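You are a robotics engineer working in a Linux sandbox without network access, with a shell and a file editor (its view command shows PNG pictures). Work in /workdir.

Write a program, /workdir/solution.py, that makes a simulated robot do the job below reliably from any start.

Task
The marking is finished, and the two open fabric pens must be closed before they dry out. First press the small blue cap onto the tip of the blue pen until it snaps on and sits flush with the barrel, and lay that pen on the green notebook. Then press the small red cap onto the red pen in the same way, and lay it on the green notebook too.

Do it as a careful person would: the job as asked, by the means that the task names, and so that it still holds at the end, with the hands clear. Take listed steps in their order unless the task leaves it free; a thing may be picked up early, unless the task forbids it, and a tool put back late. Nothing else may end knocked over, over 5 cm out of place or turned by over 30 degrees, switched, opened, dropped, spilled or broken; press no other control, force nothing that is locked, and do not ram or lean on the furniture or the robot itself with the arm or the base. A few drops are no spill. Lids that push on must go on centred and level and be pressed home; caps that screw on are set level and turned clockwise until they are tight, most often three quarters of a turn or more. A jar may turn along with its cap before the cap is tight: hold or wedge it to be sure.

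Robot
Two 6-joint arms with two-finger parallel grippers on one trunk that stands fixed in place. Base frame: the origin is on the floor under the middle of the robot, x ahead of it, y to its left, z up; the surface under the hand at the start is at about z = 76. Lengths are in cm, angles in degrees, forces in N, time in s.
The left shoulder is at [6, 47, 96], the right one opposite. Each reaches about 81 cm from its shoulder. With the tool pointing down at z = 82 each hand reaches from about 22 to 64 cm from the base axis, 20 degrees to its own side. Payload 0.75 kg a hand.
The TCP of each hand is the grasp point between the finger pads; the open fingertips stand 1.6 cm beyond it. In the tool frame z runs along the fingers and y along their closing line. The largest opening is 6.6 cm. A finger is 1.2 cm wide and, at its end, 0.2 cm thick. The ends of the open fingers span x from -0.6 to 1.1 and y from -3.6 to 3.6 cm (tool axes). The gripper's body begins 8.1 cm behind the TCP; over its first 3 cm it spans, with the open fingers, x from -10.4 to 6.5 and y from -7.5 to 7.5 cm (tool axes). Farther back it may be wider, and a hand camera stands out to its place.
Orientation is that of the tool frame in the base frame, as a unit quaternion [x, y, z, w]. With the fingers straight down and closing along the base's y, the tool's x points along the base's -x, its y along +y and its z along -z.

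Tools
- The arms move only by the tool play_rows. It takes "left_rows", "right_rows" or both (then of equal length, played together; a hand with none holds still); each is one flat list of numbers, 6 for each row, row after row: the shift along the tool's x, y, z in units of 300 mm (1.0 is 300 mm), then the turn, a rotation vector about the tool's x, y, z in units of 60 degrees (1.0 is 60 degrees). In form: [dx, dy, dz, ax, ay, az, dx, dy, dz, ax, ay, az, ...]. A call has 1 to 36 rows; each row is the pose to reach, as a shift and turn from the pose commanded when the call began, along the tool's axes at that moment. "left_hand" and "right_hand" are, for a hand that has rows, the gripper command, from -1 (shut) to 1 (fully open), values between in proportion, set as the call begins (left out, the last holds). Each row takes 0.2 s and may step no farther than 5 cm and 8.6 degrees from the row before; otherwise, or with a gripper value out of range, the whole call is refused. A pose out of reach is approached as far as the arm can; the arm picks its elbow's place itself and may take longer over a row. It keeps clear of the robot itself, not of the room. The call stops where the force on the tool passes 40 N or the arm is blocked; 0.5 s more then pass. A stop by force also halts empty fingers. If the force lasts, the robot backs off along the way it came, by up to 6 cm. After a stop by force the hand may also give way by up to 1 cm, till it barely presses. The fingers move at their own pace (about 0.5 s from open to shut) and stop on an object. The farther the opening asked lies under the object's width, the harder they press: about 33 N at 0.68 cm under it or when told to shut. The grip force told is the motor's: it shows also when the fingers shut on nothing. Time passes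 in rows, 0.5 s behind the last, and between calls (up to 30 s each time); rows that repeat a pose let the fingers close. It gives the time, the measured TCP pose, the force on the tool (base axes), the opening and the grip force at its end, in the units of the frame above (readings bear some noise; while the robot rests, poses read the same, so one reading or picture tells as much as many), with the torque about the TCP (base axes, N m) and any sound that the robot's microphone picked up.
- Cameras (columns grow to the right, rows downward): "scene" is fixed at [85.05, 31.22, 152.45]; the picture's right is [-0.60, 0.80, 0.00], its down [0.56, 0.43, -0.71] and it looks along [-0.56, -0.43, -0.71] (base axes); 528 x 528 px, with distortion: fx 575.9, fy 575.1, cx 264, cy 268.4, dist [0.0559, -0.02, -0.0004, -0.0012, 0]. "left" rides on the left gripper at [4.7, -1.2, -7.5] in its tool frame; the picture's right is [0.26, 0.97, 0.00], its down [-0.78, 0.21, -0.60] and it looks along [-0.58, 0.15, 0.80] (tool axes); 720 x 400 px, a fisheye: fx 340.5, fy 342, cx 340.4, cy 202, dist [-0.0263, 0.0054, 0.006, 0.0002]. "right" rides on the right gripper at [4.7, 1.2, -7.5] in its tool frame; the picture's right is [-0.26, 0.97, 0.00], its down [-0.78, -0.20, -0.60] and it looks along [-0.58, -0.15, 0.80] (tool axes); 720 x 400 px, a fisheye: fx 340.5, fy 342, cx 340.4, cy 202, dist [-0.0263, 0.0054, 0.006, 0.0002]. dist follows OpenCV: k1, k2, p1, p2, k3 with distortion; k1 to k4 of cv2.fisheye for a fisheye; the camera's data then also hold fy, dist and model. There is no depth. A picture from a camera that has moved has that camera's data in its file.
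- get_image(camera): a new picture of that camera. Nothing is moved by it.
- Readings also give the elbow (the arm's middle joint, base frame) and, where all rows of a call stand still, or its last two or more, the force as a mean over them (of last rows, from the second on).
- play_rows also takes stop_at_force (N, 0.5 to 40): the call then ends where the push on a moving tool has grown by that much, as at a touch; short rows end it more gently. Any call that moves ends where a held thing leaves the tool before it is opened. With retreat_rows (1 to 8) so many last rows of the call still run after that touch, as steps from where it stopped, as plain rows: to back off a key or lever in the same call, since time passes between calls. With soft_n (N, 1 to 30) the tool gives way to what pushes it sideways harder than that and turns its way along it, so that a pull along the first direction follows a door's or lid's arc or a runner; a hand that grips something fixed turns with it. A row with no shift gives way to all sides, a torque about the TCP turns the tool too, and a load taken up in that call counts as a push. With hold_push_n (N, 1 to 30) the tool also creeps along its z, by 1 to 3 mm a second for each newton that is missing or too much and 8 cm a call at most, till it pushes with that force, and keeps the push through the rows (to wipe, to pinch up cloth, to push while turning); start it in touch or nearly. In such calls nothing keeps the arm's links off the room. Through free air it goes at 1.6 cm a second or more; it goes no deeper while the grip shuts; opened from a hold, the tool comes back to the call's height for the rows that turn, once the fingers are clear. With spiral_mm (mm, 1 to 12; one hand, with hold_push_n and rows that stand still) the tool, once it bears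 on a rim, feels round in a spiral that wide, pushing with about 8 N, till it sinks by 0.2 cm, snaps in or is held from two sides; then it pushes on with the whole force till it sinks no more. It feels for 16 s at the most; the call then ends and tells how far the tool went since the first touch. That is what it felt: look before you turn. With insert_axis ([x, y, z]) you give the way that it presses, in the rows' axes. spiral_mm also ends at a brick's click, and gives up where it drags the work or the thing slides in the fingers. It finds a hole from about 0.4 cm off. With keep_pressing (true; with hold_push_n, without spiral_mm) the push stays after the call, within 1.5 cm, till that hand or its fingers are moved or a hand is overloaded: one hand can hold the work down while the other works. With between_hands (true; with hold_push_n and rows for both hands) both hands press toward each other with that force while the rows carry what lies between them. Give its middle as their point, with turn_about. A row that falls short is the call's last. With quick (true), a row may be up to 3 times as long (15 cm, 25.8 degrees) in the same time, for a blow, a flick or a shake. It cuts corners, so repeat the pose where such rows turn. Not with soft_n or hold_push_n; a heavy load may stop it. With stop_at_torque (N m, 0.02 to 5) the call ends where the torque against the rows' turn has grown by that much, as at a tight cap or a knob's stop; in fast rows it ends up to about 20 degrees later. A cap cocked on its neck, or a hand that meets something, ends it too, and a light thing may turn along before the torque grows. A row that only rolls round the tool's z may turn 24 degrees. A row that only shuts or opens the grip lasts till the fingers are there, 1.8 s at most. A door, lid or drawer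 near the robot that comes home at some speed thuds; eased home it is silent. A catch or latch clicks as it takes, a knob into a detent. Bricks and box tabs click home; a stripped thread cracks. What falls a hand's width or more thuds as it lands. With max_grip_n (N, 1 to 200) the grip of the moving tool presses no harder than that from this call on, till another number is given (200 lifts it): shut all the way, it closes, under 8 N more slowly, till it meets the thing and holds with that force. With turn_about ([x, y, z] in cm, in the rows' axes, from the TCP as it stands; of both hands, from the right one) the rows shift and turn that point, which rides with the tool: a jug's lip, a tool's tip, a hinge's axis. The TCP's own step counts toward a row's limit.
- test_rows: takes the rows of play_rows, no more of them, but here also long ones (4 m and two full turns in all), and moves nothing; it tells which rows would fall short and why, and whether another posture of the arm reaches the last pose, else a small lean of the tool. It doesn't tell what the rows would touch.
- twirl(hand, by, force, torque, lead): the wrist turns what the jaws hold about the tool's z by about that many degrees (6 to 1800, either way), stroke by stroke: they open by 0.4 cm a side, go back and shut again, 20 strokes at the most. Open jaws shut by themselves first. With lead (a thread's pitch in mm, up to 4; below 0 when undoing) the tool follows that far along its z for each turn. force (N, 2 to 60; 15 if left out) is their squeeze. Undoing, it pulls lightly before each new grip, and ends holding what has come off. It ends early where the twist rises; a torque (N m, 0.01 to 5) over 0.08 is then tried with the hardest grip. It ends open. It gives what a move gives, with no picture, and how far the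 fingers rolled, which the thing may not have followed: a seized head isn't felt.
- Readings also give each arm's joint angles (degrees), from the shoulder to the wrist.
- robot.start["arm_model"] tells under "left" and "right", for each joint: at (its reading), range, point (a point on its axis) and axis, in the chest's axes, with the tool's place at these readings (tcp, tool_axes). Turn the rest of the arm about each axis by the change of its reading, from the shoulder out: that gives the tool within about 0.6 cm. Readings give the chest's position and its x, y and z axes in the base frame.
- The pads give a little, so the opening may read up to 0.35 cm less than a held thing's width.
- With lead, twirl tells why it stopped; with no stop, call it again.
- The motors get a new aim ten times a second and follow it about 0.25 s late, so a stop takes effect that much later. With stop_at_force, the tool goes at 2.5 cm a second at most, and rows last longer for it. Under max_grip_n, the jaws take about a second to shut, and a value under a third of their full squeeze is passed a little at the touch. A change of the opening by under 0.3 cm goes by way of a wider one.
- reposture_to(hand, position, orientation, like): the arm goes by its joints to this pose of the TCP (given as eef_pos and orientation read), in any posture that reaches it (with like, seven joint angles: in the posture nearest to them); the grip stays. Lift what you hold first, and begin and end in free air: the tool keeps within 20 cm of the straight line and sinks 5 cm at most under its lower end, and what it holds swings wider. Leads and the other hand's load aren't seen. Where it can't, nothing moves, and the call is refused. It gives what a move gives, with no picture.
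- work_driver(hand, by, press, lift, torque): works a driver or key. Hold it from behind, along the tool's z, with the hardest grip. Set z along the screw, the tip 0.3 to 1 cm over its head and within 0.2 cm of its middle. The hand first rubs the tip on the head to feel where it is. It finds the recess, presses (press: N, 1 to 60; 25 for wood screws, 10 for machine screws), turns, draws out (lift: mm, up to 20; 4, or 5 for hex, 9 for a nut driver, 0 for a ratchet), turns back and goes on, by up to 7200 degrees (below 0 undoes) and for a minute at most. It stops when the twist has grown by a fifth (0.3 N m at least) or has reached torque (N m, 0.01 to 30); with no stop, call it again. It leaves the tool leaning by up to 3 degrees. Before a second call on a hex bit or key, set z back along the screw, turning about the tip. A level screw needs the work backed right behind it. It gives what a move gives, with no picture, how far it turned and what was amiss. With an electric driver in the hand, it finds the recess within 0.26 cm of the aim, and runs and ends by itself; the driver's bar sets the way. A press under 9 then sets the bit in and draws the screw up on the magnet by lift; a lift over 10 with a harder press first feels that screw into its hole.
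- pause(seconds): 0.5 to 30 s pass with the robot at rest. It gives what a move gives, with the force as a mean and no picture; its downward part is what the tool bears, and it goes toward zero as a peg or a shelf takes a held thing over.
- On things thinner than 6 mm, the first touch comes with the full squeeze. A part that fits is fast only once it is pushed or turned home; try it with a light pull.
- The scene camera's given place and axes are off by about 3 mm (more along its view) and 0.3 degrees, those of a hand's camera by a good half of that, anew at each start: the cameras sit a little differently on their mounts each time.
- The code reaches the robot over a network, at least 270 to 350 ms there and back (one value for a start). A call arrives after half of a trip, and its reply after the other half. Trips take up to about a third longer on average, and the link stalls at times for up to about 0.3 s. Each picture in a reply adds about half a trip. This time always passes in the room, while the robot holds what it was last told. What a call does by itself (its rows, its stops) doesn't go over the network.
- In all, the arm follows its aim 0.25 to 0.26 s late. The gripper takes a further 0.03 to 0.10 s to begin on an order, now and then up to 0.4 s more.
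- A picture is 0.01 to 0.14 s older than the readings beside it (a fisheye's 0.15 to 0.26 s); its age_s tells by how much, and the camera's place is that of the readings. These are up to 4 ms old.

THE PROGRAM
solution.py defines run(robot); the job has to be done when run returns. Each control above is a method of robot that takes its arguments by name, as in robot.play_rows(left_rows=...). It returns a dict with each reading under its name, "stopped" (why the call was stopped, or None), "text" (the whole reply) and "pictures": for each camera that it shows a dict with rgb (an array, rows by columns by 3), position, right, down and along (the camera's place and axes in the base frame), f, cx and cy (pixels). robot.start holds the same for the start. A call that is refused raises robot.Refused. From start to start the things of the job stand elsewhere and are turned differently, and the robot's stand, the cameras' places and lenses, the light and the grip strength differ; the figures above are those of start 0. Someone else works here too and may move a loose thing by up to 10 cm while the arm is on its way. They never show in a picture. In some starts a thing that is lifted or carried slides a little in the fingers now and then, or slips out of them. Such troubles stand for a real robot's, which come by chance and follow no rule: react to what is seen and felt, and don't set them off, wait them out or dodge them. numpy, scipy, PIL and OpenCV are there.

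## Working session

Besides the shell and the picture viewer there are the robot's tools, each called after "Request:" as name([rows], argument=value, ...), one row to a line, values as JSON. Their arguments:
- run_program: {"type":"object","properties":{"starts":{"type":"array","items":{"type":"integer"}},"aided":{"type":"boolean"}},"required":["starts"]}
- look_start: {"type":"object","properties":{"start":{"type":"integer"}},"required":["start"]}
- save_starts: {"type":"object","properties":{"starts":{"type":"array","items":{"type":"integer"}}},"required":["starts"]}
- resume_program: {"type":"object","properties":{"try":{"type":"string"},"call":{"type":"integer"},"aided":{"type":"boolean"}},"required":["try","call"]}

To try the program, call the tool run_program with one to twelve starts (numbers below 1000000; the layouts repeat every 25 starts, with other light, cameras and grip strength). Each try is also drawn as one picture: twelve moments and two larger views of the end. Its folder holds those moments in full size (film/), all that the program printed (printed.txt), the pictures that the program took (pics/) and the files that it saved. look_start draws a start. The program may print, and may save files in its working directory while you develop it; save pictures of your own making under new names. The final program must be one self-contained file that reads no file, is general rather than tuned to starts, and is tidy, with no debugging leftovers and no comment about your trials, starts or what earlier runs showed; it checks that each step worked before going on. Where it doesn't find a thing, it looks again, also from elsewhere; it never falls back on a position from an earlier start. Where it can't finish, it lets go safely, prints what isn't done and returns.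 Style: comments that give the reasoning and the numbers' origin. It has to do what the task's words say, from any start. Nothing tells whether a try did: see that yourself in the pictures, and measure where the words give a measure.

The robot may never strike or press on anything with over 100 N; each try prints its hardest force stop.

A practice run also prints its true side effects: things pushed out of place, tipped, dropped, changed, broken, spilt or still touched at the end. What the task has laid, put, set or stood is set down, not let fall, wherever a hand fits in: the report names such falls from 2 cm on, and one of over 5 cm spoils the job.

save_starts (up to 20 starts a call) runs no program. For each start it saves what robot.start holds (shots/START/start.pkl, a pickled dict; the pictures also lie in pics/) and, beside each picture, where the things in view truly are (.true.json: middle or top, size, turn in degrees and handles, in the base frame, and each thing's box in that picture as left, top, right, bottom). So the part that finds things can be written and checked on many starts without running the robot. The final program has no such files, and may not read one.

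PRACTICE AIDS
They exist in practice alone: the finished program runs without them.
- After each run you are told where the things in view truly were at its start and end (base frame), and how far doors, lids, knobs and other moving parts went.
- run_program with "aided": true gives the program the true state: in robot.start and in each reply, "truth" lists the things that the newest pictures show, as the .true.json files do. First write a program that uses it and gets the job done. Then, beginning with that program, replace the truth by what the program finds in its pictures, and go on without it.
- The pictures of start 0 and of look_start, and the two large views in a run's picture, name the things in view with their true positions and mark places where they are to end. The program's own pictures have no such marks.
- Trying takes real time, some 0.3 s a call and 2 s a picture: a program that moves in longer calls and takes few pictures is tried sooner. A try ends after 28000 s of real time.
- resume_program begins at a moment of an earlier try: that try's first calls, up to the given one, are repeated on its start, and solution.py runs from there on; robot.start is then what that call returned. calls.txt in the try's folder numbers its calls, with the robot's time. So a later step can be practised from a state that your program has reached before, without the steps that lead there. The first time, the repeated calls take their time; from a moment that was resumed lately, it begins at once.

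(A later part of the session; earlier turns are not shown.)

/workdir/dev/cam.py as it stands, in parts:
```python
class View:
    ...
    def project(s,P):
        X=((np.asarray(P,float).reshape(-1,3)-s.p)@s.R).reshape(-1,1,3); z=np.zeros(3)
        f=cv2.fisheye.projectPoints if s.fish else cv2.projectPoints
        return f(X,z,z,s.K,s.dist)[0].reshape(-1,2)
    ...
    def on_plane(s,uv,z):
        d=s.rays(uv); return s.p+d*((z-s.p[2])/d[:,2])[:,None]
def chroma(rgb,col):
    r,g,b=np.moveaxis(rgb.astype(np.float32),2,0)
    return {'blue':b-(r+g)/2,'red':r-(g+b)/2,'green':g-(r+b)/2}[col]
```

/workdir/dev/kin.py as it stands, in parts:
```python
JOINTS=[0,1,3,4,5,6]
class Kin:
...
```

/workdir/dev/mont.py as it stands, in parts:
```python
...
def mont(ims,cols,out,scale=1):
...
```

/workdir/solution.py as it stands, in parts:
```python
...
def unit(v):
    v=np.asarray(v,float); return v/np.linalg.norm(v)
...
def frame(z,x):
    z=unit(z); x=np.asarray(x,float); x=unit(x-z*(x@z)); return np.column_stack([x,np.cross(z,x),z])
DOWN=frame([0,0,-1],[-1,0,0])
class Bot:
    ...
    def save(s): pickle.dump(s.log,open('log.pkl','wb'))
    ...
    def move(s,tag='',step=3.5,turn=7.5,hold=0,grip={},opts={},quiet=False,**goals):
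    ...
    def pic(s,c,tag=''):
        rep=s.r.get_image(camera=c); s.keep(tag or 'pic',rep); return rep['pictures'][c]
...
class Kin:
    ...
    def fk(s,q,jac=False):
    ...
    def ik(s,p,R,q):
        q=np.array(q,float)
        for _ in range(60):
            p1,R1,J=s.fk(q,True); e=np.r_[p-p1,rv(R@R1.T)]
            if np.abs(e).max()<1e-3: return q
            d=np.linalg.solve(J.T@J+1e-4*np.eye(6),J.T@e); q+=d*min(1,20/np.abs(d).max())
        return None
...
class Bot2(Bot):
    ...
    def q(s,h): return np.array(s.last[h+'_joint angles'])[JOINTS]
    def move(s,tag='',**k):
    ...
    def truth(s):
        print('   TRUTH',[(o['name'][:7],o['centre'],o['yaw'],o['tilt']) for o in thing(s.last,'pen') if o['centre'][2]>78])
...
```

Request:
resume_program(try="004_start0", call=78, aided=true)

```text
start 0: the program ran to its end; ended at 106 s after 18 calls; force stops 0; side effects: blue pen is still touched; blue pen/cap is still touched; picture: runs/005_start0/film.png
truly, at the start (base frame, cm): blue fabric pen middle [41.3, 13.7, 76.5], turned -3.0 degrees; notebook middle [51.8, -14.4, 76.7], turned 76.0 degrees; red fabric pen middle [33.3, 13.7, 76.5], turned -3.0 degrees; pen cap middle [37.0, -7.0, 77.7], turned -90.0 degrees; pen cap middle [31.0, -7.0, 77.7], turned -90.0 degrees; pocket welt piece middle [67.0, -12.0, 76.1], its own corners [[58.0, -7.0, 76.0], [58.0, -16.9, 76.0], [75.9, -17.1, 76.1], [76.0, -7.1, 76.0]], 100% lying open; pattern weight middle [59.0, 23.5, 77.5], turned -90.0 degrees
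truly, at the end (base frame, cm): blue fabric pen middle [37.3, -14.3, 87.1], turned -101.0 degrees; notebook middle [51.8, -14.4, 76.7], turned 76.0 degrees; red fabric pen middle [33.3, 13.7, 76.5], turned -3.0 degrees; pen cap middle [37.3, -14.2, 96.1], turned -147.0 degrees; pen cap middle [31.0, -7.0, 77.7], turned -90.0 degrees; pocket welt piece middle [67.0, -12.0, 76.1], its own corners [[58.0, -7.0, 76.0], [58.0, -16.9, 76.0], [75.9, -17.1, 76.1], [76.0, -7.1, 76.0]], 100% lying open
91.3 m r at [ 36.54 -14.28 102.15] err [ 0.04 -0.28  0.15] [ 0.44 -0.37  0.51] F [-3.8, -5.6, -7.0] w 0.99 33.4  
     q [47.  17.3 74.1  0.  88.2 19.9] qc-q [ 0.26  0.77 -0.85  0.02  0.52  0.74] M [0.2, -0.08, 0.02]
93.5 m l at [ 36.51 -12.85  89.96] err [ 0.51  0.15 -0.04] [0.   0.   0.73] F [-8.0, 17.1, 7.0] w 0.9 32.8  
     q [ 63.1  48.2  87.8   0.5 -45.9  -0.4] qc-q [ 0.32 -0.18  0.27 -0.51 -0.15  0.36] M [-0.32, -0.16, 0.04]
settle right [ 36.93 -14.02  99.57] [2.69, 0.83, 0.12, 0.35, 0.3, 0.22] F [-9.7, -10.9, -5.9]
   TRUTH [('blue fa', [37.3, -14.2, 87.1], -101.0, 1), ('pen cap', [37.3, -14.2, 97.8], -148.0, 7)]
settle right [ 36.83 -14.16  97.89] [1.55, 0.26, 0.14, 0.16, 0.17, 0.18] F [-4.3, -4.5, 0.3]
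   TRUTH [('blue fa', [37.3, -14.3, 87.1], -101.0, 1), ('pen cap', [37.2, -14.2, 96.1], -147.0, 6)]
```

```bash
cd /workdir; ls runs/005_start0/pics/*.png | tr '\n' ' '; tail -1 runs/005_start0/calls.txt; python3 - <<'E'
import glob,cv2,sys
sys.path.insert(0,'dev'); from mont import mont
g=lambda c:sorted(glob.glob(f'runs/005_start0/pics/*{c}.png'))
ims=[cv2.imread(f)[100:320,240:400] for f in g('left')[-2:]]+[cv2.imread(f)[0:220,260:420] for f in g('right')[-2:]]+[cv2.imread(g('scene')[-1])[110:330,160:320]]
mont(ims,5,'/tmp/m.png',2)
E
```

```text
runs/005_start0/pics/099_scene.png runs/005_start0/pics/106_left.png runs/005_start0/pics/107_right.png runs/005_start0/pics/114_left.png runs/005_start0/pics/115_right.png runs/005_start0/pics/116_scene.png 96 106.2 s get_image
```

View /tmp/m.png

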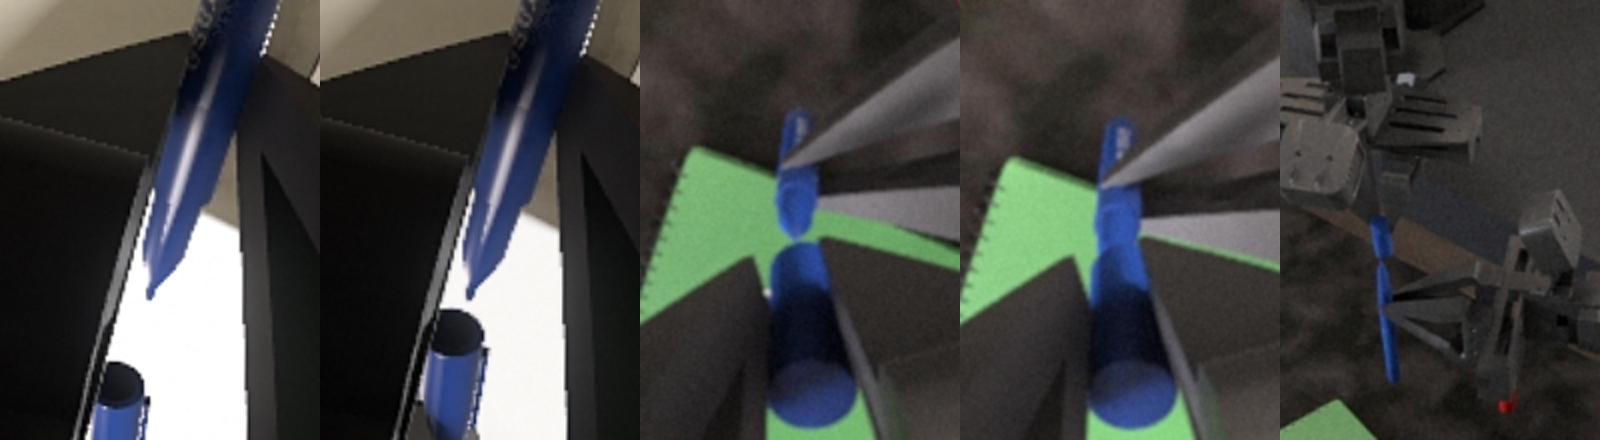

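```bash
cd /workdir; cat > dev/e4.py <<'E'
def run(robot):
    r=robot.pause(seconds=.5); robot.start.update(r)
    b=Bot2(robot)
    for k in range(14):
        r=b.move('dn',quiet=True,right=(b.cmd['right'][0]-[0,0,.5],b.cmd['right'][1]))
        print(k,r['right_eef_pos'],r['right_force'],r['left_eef_pos'],r['left_force'],r['stopped'] or '',[l for l in r['text'].split('\n') if not l.startswith(('left','right','chest','t:'))]); b.truth()
        if k in(3,5,7,10,13): b.pic('left'); b.pic('scene')
    b.save()
E
cat dev/{base,kin,cam,st0,fine,e4}.py > solution.py
```

```text
(no output)
```

Request:
resume_program(try="005_start0", call=96, aided=true)

```text
start 0: the program ran to its end; ended at 127 s after 25 calls; force stops 0; side effects: blue pen is still touched; blue pen/cap is still touched; blue pen does not stay where it was left; blue pen/cap does not stay where it was left; picture: runs/006_start0/film.png
truly, at the start (base frame, cm): blue fabric pen middle [41.3, 13.7, 76.5], turned -3.0 degrees; notebook middle [51.8, -14.4, 76.7], turned 76.0 degrees; red fabric pen middle [33.3, 13.7, 76.5], turned -3.0 degrees; pen cap middle [37.0, -7.0, 77.7], turned -90.0 degrees; pen cap middle [31.0, -7.0, 77.7], turned -90.0 degrees; pocket welt piece middle [67.0, -12.0, 76.1], its own corners [[58.0, -7.0, 76.0], [58.0, -16.9, 76.0], [75.9, -17.1, 76.1], [76.0, -7.1, 76.0]], 100% lying open; pattern weight middle [59.0, 23.5, 77.5], turned -90.0 degrees
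truly, at the end (base frame, cm): blue fabric pen middle [37.5, -13.7, 84.7], turned -99.0 degrees; notebook middle [51.8, -14.4, 76.7], turned 76.0 degrees; red fabric pen middle [33.3, 13.7, 76.5], turned -3.0 degrees; pen cap middle [37.7, -13.9, 90.4], turned -148.0 degrees; pen cap middle [31.0, -7.0, 77.7], turned -90.0 degrees; pocket welt piece middle [67.0, -12.0, 76.1], its own corners [[58.0, -7.0, 76.0], [58.0, -16.9, 76.0], [75.9, -17.1, 76.1], [76.0, -7.1, 76.0]], 100% lying open; pattern weight middle [59.0, 23.5, 77.5], turned -90.0 degrees
', [37.3, -14.3, 86.9], -100.0, 1), ('pen cap', [37.4, -14.1, 95.9], -147.0, 5)]
1 [36.93, -14.07, 97.0] [2.5, 3.5, 6.4] [36.47, -13.02, 89.93] [-2.2, 5.3, 4.0]  []
   TRUTH [('blue fa', [37.3, -14.3, 86.9], -100.0, 1), ('pen cap', [37.4, -14.1, 95.4], -147.0, 5)]
2 [36.93, -14.09, 96.54] [2.6, 3.3, 6.2] [36.47, -13.03, 89.92] [-2.1, 5.3, 3.6]  []
   TRUTH [('blue fa', [37.3, -14.3, 86.9], -100.0, 1), ('pen cap', [37.4, -14.1, 95.0], -147.0, 5)]
3 [36.97, -14.13, 96.08] [3.0, 1.2, 7.8] [36.47, -13.03, 89.9] [-1.9, 4.4, 3.8]  []
   TRUTH [('blue fa', [37.3, -14.3, 86.9], -100.0, 1), ('pen cap', [37.5, -14.2, 94.5], -148.0, 5)]
4 [36.96, -14.23, 95.62] [3.0, 2.0, 7.5] [36.47, -13.02, 89.86] [-2.5, 4.1, 2.8]  []
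   TRUTH [('blue fa', [37.3, -14.3, 86.8], -100.0, 1), ('pen cap', [37.5, -14.2, 94.0], -148.0, 5)]
5 [37.03, -14.19, 95.27] [2.7, 1.2, 10.8] [36.53, -12.94, 89.59] [-1.1, 4.3, 1.6]  []
   TRUTH [('blue fa', [37.4, -14.2, 86.6], -100.0, 2), ('pen cap', [37.5, -14.2, 93.7], -148.0, 5)]
6 [37.01, -14.23, 94.51] [3.2, 0.9, 7.5] [36.52, -12.92, 89.54] [-0.5, 3.9, 1.7]  []
   TRUTH [('blue fa', [37.3, -14.2, 86.5], -100.0, 2), ('pen cap', [37.5, -14.2, 92.9], -148.0, 5)]
7 [37.0, -14.22, 94.02] [2.0, 1.0, 7.4] [36.53, -12.92, 89.53] [-1.8, 4.4, 2.1]  []
   TRUTH [('blue fa', [37.3, -14.2, 86.5], -100.0, 2), ('pen cap', [37.5, -14.3, 92.4], -148.0, 5)]
8 [37.05, -14.17, 93.8] [3.6, 2.2, 10.3] [36.61, -12.9, 89.39] [-1.2, 3.5, 3.2]  []
   TRUTH [('blue fa', [37.4, -14.1, 86.3], -99.0, 2), ('pen cap', [37.6, -14.2, 92.2], -148.0, 4)]
9 [37.08, -14.12, 93.55] [2.9, 2.4, 12.2] [36.63, -12.83, 89.15] [-0.9, 3.2, 0.7]  []
   TRUTH [('blue fa', [37.5, -14.1, 86.1], -100.0, 2), ('pen cap', [37.6, -14.2, 92.0], -148.0, 4)]
10 [37.11, -14.08, 93.21] [2.1, 2.1, 13.3] [36.67, -12.77, 88.81] [-0.1, 1.7, -1.7]  []
   TRUTH [('blue fa', [37.5, -14.0, 85.8], -100.0, 2), ('pen cap', [37.6, -14.1, 91.6], -148.0, 4)]
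11 [37.12, -14.06, 92.8] [3.2, 2.2, 14.1] [36.69, -12.71, 88.51] [0.9, 2.3, -2.9]  ['heard: snap']
   TRUTH [('blue fa', [37.5, -13.9, 85.4], -99.0, 3), ('pen cap', [37.7, -14.1, 91.2], -148.0, 4)]
12 [37.15, -14.02, 92.44] [3.3, 2.4, 16.6] [36.7, -12.65, 88.16] [0.4, 1.7, -4.5]  []
   TRUTH [('blue fa', [37.5, -13.8, 85.1], -99.0, 3), ('pen cap', [37.7, -14.0, 90.9], -148.0, 3)]
13 [37.18, -13.95, 92.08] [4.3, 3.0, 18.6] [36.77, -12.54, 87.82] [1.1, 0.7, -6.4]  []
   TRUTH [('blue fa', [37.5, -13.7, 84.7], -99.0, 3), ('pen cap', [37.8, -14.0, 90.5], -148.0, 3)]
```

```bash
cd /workdir
python3 - <<'E'
import glob,cv2,sys,pickle
sys.path.insert(0,'dev'); from mont import mont
g=lambda c:sorted(glob.glob(f'runs/006_start0/pics/*{c}.png'))
ims=[cv2.imread(f)[130:290,270:380] for f in g('left')]+[cv2.imread(f)[180:340,180:290] for f in g('scene')]
mont(ims,5,'/tmp/m.png',2.5)
L=pickle.load(open('runs/006_start0/log.pkl','rb'))
for t,r,c,l in L:
    if 'snap' in r['text']: print([k for k in r if not k.startswith(('left','right'))], repr(r.get('heard')))
E
```

```text
['stopped', 'text', 't', 'chest position', 'chest axes', 'heard', 'truth', 'pictures'] 'snap'
```

View /tmp/m.png

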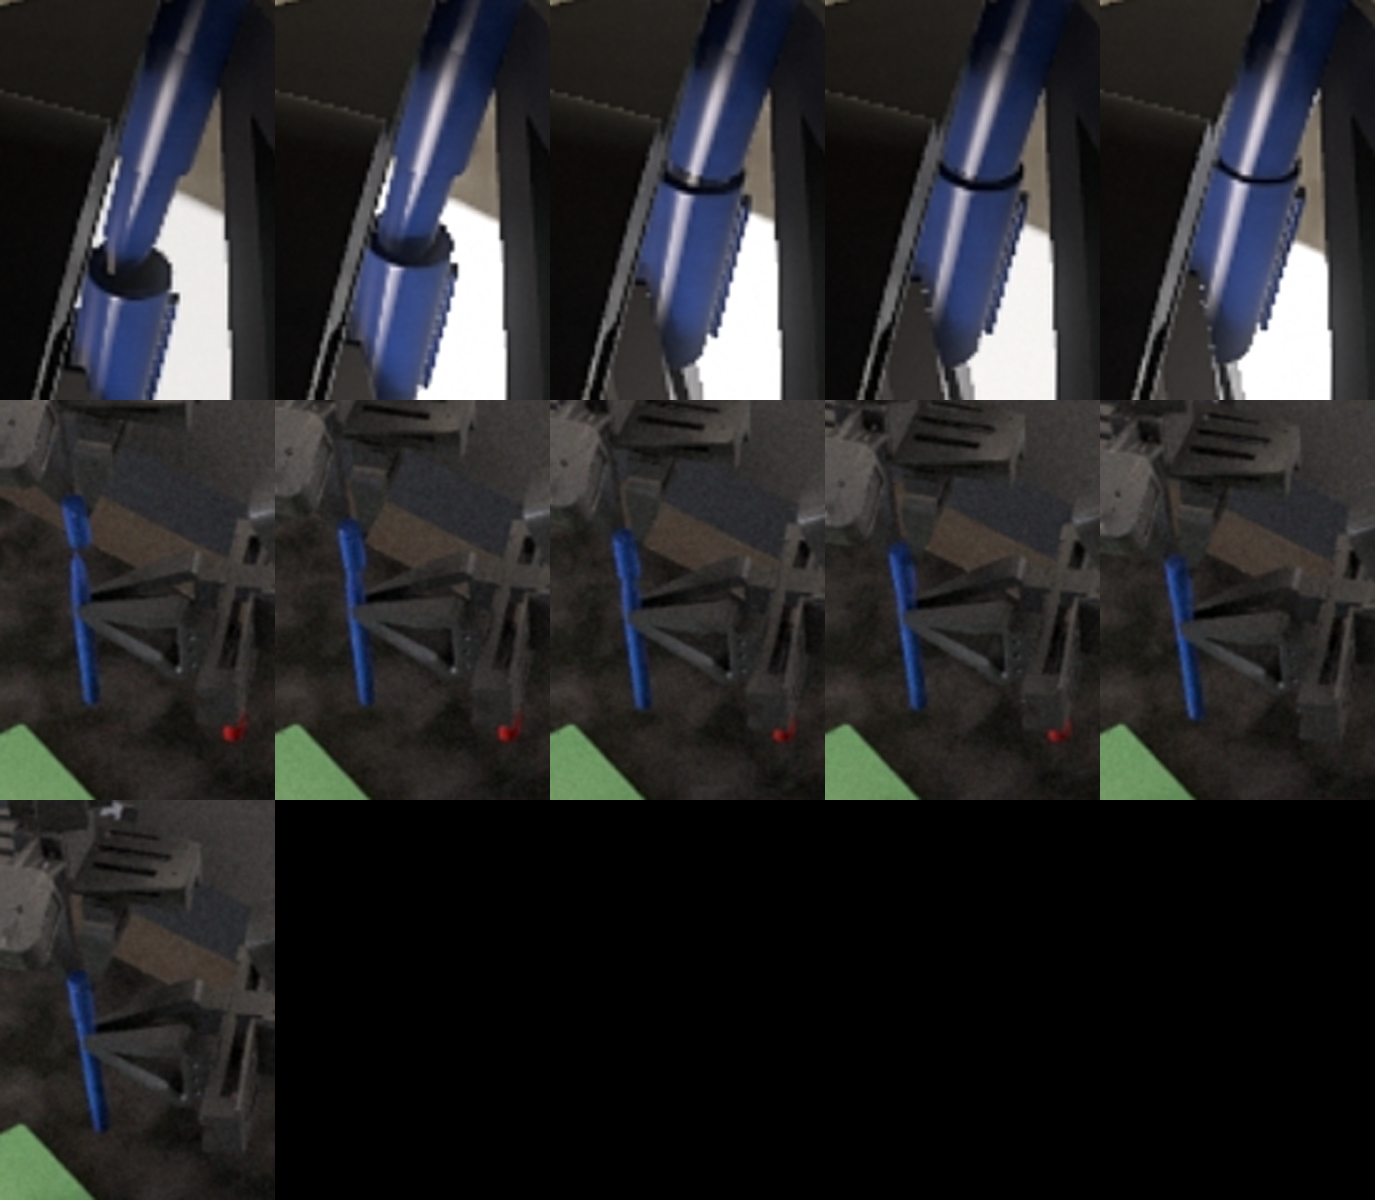

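```bash
cd /workdir
cat > dev/e5.py <<'E'
def run(robot):
    b=Bot2(robot)
    RR=frame([0,0,-1],[-.87,-.5,0])
    b.move('a',left=([42,13.7,81.5],DOWN),right=([38,-10,98],RR)); b.pic('left','pen')
    b.move('a',left=([34,13.7,80.5],DOWN)); b.pic('left','pen')
    b.move('a',left=([34,25,95],DOWN))
    k=b.kin['right']; qc=k.ik(*b.cmd['right'],b.q('right'))
    for j,st in ((0,.15),(1,.45),(2,.3),(3,.3),(4,.3),(5,.6)):
        for d in [4]+[-1]*8+[1]*8+[-4]:
            qc[j]+=d*st; b.move(f'j{j}',quiet=True,right=k.fk(qc)); b.pic('right',f'j{j}')
    z=unit([.5,.6,-.75])
    b.move('c',right=(np.array([31,-7,78])-z*5,frame(z,[0,0,-1]))); b.pic('right','cap')
    b.move('c',right=([30,-30,95],DOWN))
    z=unit([.75,-.2,-.75])
    b.move('c',left=(np.array([31,-7,78])-z*14,frame(z,[0,0,-1])))
    b.move('c',left=(np.array([31,-7,79])-z*5,frame(unit([.5,-.2,-.75]),[0,0,-1]))); b.pic('left','cap')
    b.save()
E
sed -i "s/    z=unit(\[.75,-.2,-.75\])/    z=unit([.4,-.3,-.75])/" dev/e5.py
cat dev/{base,kin,cam,st0,fine,e5}.py > solution.py
```

```text
(no output)
```

Request:
run_program(starts=[25], aided=true)

```text
start 25: the program ran to its end; ended at 190 s after 227 calls; force stops 0; side effects: none; picture: runs/007_start25/film.png
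truly, at the start (base frame, cm): blue fabric pen middle [41.3, 13.7, 76.5], turned -3.0 degrees; notebook middle [51.8, -14.4, 76.7], turned 76.0 degrees; red fabric pen middle [33.3, 13.7, 76.5], turned -3.0 degrees; pen cap middle [31.0, -7.0, 77.7], turned -90.0 degrees; pen cap middle [37.0, -7.0, 77.7], turned -90.0 degrees; pocket welt piece middle [67.0, -12.0, 76.1], its own corners [[58.0, -7.0, 76.0], [58.0, -16.9, 76.0], [75.9, -17.1, 76.1], [76.0, -7.1, 76.0]], 100% lying open
truly, at the end (base frame, cm): blue fabric pen middle [41.3, 13.7, 76.5], turned -3.0 degrees; notebook middle [51.8, -14.4, 76.7], turned 76.0 degrees; red fabric pen middle [33.3, 13.7, 76.5], turned -3.0 degrees; pen cap middle [31.0, -7.0, 77.7], turned -90.0 degrees; pen cap middle [37.0, -7.0, 77.7], turned -90.0 degrees; pocket welt piece middle [67.0, -12.0, 76.1], its own corners [[58.0, -7.0, 76.0], [58.0, -16.9, 76.0], [75.9, -17.1, 76.1], [76.0, -7.1, 76.0]], 100% lying open; pattern weight middle [59.0, 23.5, 77.5], turned -90.0 degrees
2.5 a l at [41.7  13.65 82.01] err [-0.3  -0.05  0.51] [-0.11  0.23  0.  ] F [-14.0, 12.1, 1.7] w 6.59 0.1  
2.5 a r at [ 37.79 -10.08  98.33] err [-0.21 -0.08  0.33] [ 0.03 -0.11 -0.23] F [-14.5, -16.8, -7.4] w 6.59 0.0  
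     q [42.9 36.6 82.5  0.3 61.  42.8] qc-q [-0.13  0.76 -0.43 -0.26 -0.4  -0.1 ] M [0.26, 0.19, 0.01]
     q [49.3 26.6 66.9  0.  86.5 19.5] qc-q [-0.18  0.56 -0.25  0.01 -0.26 -0.32] M [0.14, -0.29, -0.03]
4.5 a l at [34.01 13.68 79.58] err [ 0.01 -0.02 -0.92] [0.8  0.92 0.  ] F [12.1, -14.0, -6.6] w 6.59 0.1  
     q [49.9 31.4 97.8  0.3 52.  49.6] qc-q [ 0.04 -1.73  0.93 -0.26 -0.37  0.26] M [0.19, 0.2, 0.02]
7.0 a l at [34.14 24.68 94.39] err [ 0.14 -0.32 -0.61] [0.   0.46 0.  ] F [10.9, -9.1, -1.3] w 6.59 0.1  
     q [ 38.2   4.3 107.4   0.4  68.7  38.1] qc-q [-0.05 -1.16  0.24 -0.37  0.56 -0.  ] M [-0.12, -0.27, 0.01]
181.9 c r at [30.78 -9.58 85.12] err [2.09 0.19 3.66] [-4.4   5.78 -4.05] F [0.9, 1.9, 1.6] w 6.59 0.1  
     q [ 59.8  14.3 125.6 -77.3   7.7  88.7] qc-q [  2.91   5.88   7.52 -76.47  12.99  75.25] M [-0.17, -0.13, -0.21]
185.4 c r at [ 31.83 -28.88  98.87] err [1.83 1.12 3.87] [-5.39  6.54 -2.52] F [-3.4, -2.2, -8.1] w 6.59 0.1  
     q [ 35.3  -1.  105.4  -0.4  84.1  37.9] qc-q [ -0.03  -6.98  15.24   0.42 -16.72  -2.69] M [0.07, -0.22, 0.02]
188.1 c l at [24.89 -1.79 89.92] err [0.1  0.55 0.27] [0.3  0.16 0.27] F [-3.6, 15.3, 0.5] w 6.59 0.1  
     q [ 76.6  23.1  96.1 -34.1  39.3  62.7] qc-q [ 0.31  1.   -0.93 -0.39 -0.29  0.32] M [0.31, 0.05, 0.21]
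189.5 c l at [28.42 -5.37 83.61] err [-0.36 -0.03  0.45] [-0.2  -0.01 -0.19] F [-3.8, 18.7, 1.9] w 6.59 0.0  
     q [ 76.4  39.5  81.6 -42.3  44.6  81.5] qc-q [-0.4   0.71 -0.33 -0.22 -0.25  0.12] M [-0.21, 0.13, -0.1]
```

```bash
cd /workdir; cat > /tmp/a.py <<'E'
for f in 'base kin cam'.split(): exec(open(f'dev/{f}.py').read())
import sys; sys.path.insert(0,'dev'); from mont import mont
L=pickle.load(open('runs/007_start25/log.pkl','rb'))
k=Kin(L[0][1],'right'); D={}
ims=[]
for tag,rep,cmd,last in L[1:]:
    if tag=='c': print([l for l in rep['text'].split('\n') if not l.startswith(('left','right','chest','t:'))])
    if tag in('pen','cap'):
        ims.append(cv2.cvtColor(list(rep['pictures'].values())[0]['rgb'],cv2.COLOR_RGB2BGR))
    if tag[0]!='j' or 't' in rep: continue
    v=View(rep['pictures']['right']); c=chroma(v.rgb,'blue'); uv=v.project([37,-7,77.7])[0]
    x,y=int(uv[0]),int(uv[1]); w=np.clip(c[y-35:y+35,x-35:x+35]-25,0,50); yy,xx=np.mgrid[y-35:y+35,x-35:x+35]
    P=v.on_plane([(w*xx).sum()/w.sum(),(w*yy).sum()/w.sum()],77.7)[0]
    q=np.array(last['right_joint angles'])[JOINTS]; qc=k.ik(*cmd['right'],q)
    D.setdefault(int(tag[1]),[]).append((qc,q,P))
for j,d in D.items():
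    qc,q,P=[np.array(x) for x in zip(*d)]
    print('joint',j); print(' qc',qc[:,j]-qc[-1,j]); print(' q ',q[:,j]-qc[-1,j]); print(' others',np.ptp(q,axis=0))
    P=P-[37,-7,0]; print(' rad',P[:,:2]@[.65,.76]); print(' tan',P[:,:2]@[-.76,.65])
mont(ims,2,'/tmp/m.png')
E
python3 /tmp/a.py
```

```text
[]
[]
[]
[]
joint 0
 qc [ 0.6   0.45  0.3   0.15  0.   -0.15 -0.3  -0.45 -0.6  -0.45 -0.3  -0.15  0.    0.15  0.3   0.45  0.6   0.  ]
 q  [ 0.38  0.48  0.48  0.38  0.18 -0.02 -0.12 -0.42 -0.52 -0.52 -0.42 -0.32 -0.22 -0.02  0.08  0.18  0.38  0.18]
 others [1.  0.3 0.2 0.1 0.3 0.3]
 rad [0.93 0.93 0.93 0.93 0.9  0.85 0.86 0.85 0.81 0.85 0.84 0.88 0.86 0.86 0.88 0.89 0.89 0.88]
 tan [-0.12 -0.18 -0.17 -0.18 -0.14 -0.18 -0.16 -0.15 -0.14 -0.13 -0.14 -0.13 -0.14 -0.16 -0.16 -0.15 -0.14 -0.17]
joint 1
 qc [ 1.8   1.35  0.9   0.45 -0.   -0.45 -0.9  -1.35 -1.8  -1.35 -0.9  -0.45 -0.    0.45  0.9   1.35  1.8   0.  ]
 q  [1.24 1.34 1.34 1.34 1.34 1.34 1.04 0.74 0.34 0.14 0.14 0.14 0.04 0.14 0.14 0.64 1.14 1.14]
 others [0.2 1.3 0.5 0.1 0.7 0.1]
 rad [0.88 0.85 0.83 0.84 0.84 0.87 0.85 0.89 0.87 0.87 0.84 0.85 0.85 0.86 0.84 0.86 0.87 0.85]
 tan [-0.09 -0.09 -0.08 -0.08 -0.09 -0.09 -0.09 -0.12 -0.14 -0.15 -0.15 -0.15 -0.14 -0.16 -0.15 -0.11 -0.06 -0.09]
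joint 2
 qc [ 1.2  0.9  0.6  0.3  0.  -0.3 -0.6 -0.9 -1.2 -0.9 -0.6 -0.3 -0.   0.3  0.6  0.9  1.2  0. ]
 q  [ 0.75  0.75  0.75  0.75  0.45  0.15 -0.35 -0.75 -0.95 -1.15 -1.05 -0.45 -0.45  0.05  0.15  0.75  1.05  0.25]
 others [0.  0.5 2.2 0.1 0.5 0. ]
 rad [0.83 0.85 0.85 0.84 0.85 0.88 0.86 0.88 0.94 0.89 0.88 0.85 0.86 0.85 0.85 0.88 0.85 0.82]
 tan [-0.05 -0.06 -0.05 -0.06 -0.1  -0.1  -0.14 -0.14 -0.15 -0.17 -0.16 -0.12 -0.12 -0.1  -0.09 -0.08 -0.05 -0.12]
joint 3
 qc [ 1.2  0.9  0.6  0.3  0.  -0.3 -0.6 -0.9 -1.2 -0.9 -0.6 -0.3 -0.   0.3  0.6  0.9  1.2  0. ]
 q  [ 0.99  0.99  0.99  0.49  0.49 -0.11 -0.11 -0.61 -1.01 -1.01 -0.71 -0.31 -0.01 -0.01  0.29  0.69  1.09  0.09]
 others [0.  0.3 0.3 2.1 0.6 0.1]
 rad [0.91 0.9  0.91 0.85 0.84 0.86 0.87 0.85 0.82 0.83 0.84 0.84 0.84 0.83 0.86 0.88 0.88 0.83]
 tan [-0.1  -0.11 -0.11 -0.15 -0.15 -0.12 -0.13 -0.08 -0.11 -0.12 -0.11 -0.13 -0.14 -0.13 -0.11 -0.1  -0.14 -0.12]
joint 4
 qc [ 1.2  0.9  0.6  0.3  0.  -0.3 -0.6 -0.9 -1.2 -0.9 -0.6 -0.3 -0.   0.3  0.6  0.9  1.2  0. ]
 q  [ 1.46  1.46  0.86  0.36  0.36 -0.14 -0.14 -0.44 -1.04 -0.64 -0.64 -0.34 -0.14  0.36  0.46  0.56  0.76  0.46]
 others [0.1 0.1 0.3 0.2 2.5 0. ]
 rad [0.89 0.87 0.88 0.87 0.86 0.87 0.88 0.83 0.84 0.84 0.85 0.82 0.85 0.85 0.86 0.86 0.85 0.86]
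 tan [-0.08 -0.08 -0.09 -0.13 -0.13 -0.12 -0.12 -0.14 -0.17 -0.15 -0.14 -0.14 -0.13 -0.13 -0.13 -0.12 -0.1  -0.09]
joint 5
 qc [ 2.4  1.8  1.2  0.6  0.  -0.6 -1.2 -1.8 -2.4 -1.8 -1.2 -0.6 -0.   0.6  1.2  1.8  2.4  0. ]
 q  [ 2.22  2.12  1.22  0.92  0.42 -0.48 -0.78 -1.88 -2.28 -1.98 -1.68 -0.88 -0.58  0.52  0.82  1.52  2.12  0.22]
 others [0.  0.1 0.2 0.  0.1 4.5]
 rad [0.85 0.84 0.88 0.84 0.85 0.85 0.85 0.86 0.87 0.86 0.81 0.85 0.88 0.87 0.85 0.83 0.87 0.84]
 tan [-0.15 -0.15 -0.13 -0.15 -0.1  -0.13 -0.11 -0.12 -0.13 -0.15 -0.12 -0.12 -0.13 -0.13 -0.13 -0.13 -0.14 -0.15]
```

View /tmp/m.png

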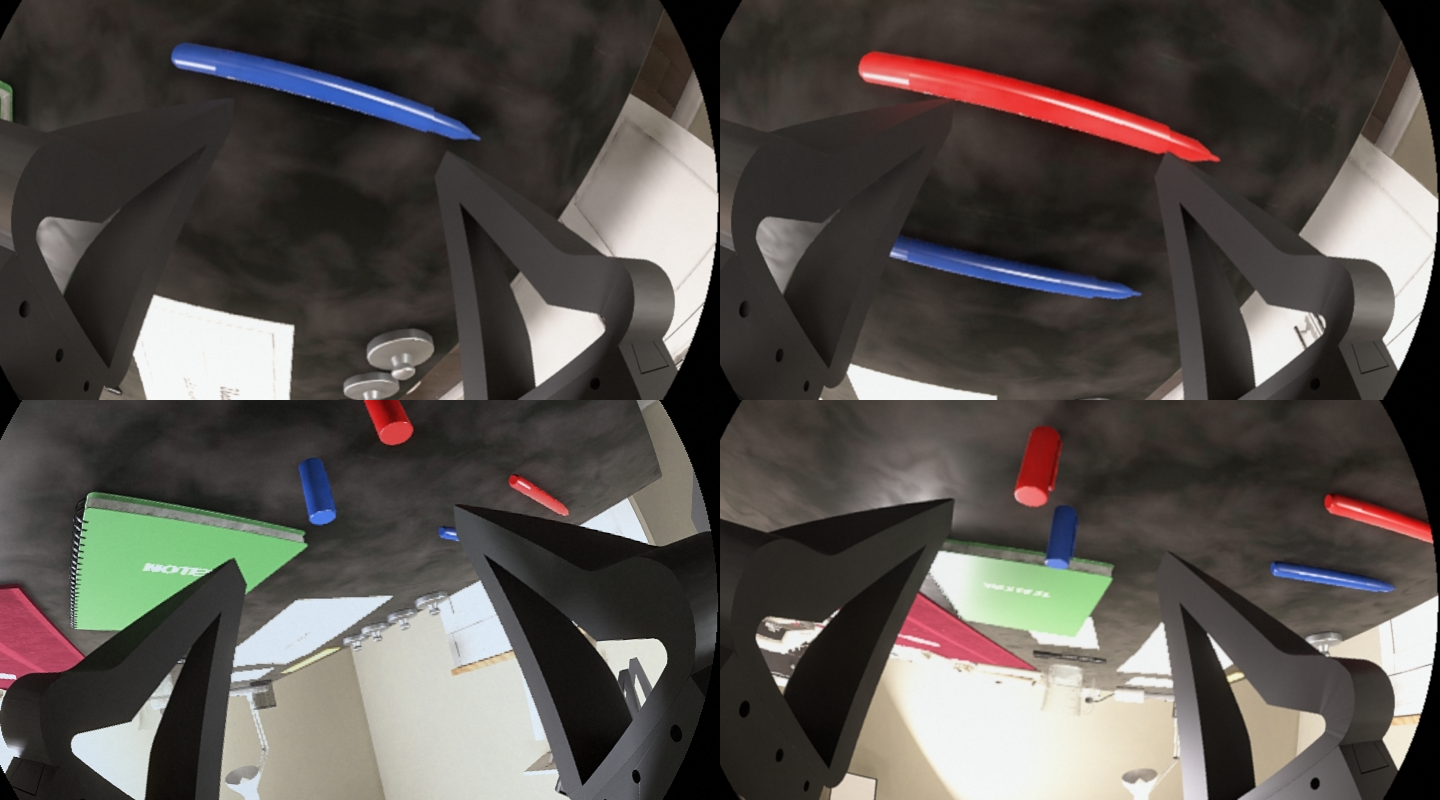

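```bash
cd /workdir
cat > /tmp/a.py <<'E'
for f in 'base kin cam'.split(): exec(open(f'dev/{f}.py').read())
L=pickle.load(open('runs/007_start25/log.pkl','rb'))
pics=[list(r['pictures'].values())[0] for t,r,_,_ in L if t in('pen','cap')]
out=[]
for pic,col,x0 in ((pics[0],'blue',41.3),(pics[1],'red',33.3)):
    v=View(pic); m=chroma(v.rgb,col)>45
    n,lab,st,_=cv2.connectedComponentsWithStats(m.astype(np.uint8)); k=1+st[1:,4].argmax()
    P=v.on_plane(np.argwhere(lab==k)[:,::-1],76.5); c=P.mean(0); u=np.linalg.svd(P-c,full_matrices=False)[2][0]; u*=np.sign(u[1])
    n=unit(np.cross(u,c-v.p)); s=np.arange(-7.5,8.5,.01); h=np.arange(-.8,.8,.01)
    uv=v.project((c+s[None,:,None]*u+h[:,None,None]*n).reshape(-1,3)).reshape(len(h),len(s),2).astype(np.float32)
    im=cv2.remap(v.rgb,uv[...,0],uv[...,1],cv2.INTER_CUBIC); w=(chroma(im,col)>(50 if col=='blue' else 80)).sum(0)*.01
    i=np.nonzero(w)[0]; print(col,s[i[0]],s[i[-1]],s[i[-1]]-s[i[0]]); print('from tip',w[i[-1]::-1][:320:10]); print('from tail',w[i[0]:][:100:10],w[i[0]:][100:1100:100])
    out.append(im)
cv2.imwrite('/tmp/m.png',np.vstack(out)[...,::-1])
E
python3 /tmp/a.py
```

```text
blue -6.290000000000026 7.329999999999684 13.61999999999971
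from tip [0.02 0.15 0.18 0.19 0.23 0.32 0.4  0.48 0.53 0.61 0.67 0.72 0.77 0.78 0.79 0.79 0.81 0.81 0.81 0.82 0.82 0.8  0.77 0.74 0.73 0.8  0.92 0.94 0.94 0.93 0.95
 0.95]
from tail [0.13 0.59 0.74 0.77 0.85 0.88 0.88 0.89 0.9  0.88] [0.88 0.93 1.06 1.08 1.08 1.05 0.97 0.97 0.97 0.95]
red -6.320000000000025 7.419999999999682 13.739999999999707
from tip [0.05 0.17 0.22 0.23 0.25 0.32 0.4  0.46 0.54 0.61 0.68 0.74 0.79 0.82 0.83 0.83 0.84 0.85 0.84 0.83 0.8  0.78 0.78 0.8  0.81 0.85 0.95 0.98 0.98 0.98 0.99
 0.98]
from tail [0.09 0.63 0.69 0.71 0.83 0.88 0.91 0.9  0.9  0.9 ] [0.88 0.89 1.1  1.13 1.11 1.11 1.02 1.   0.99 0.96]
```

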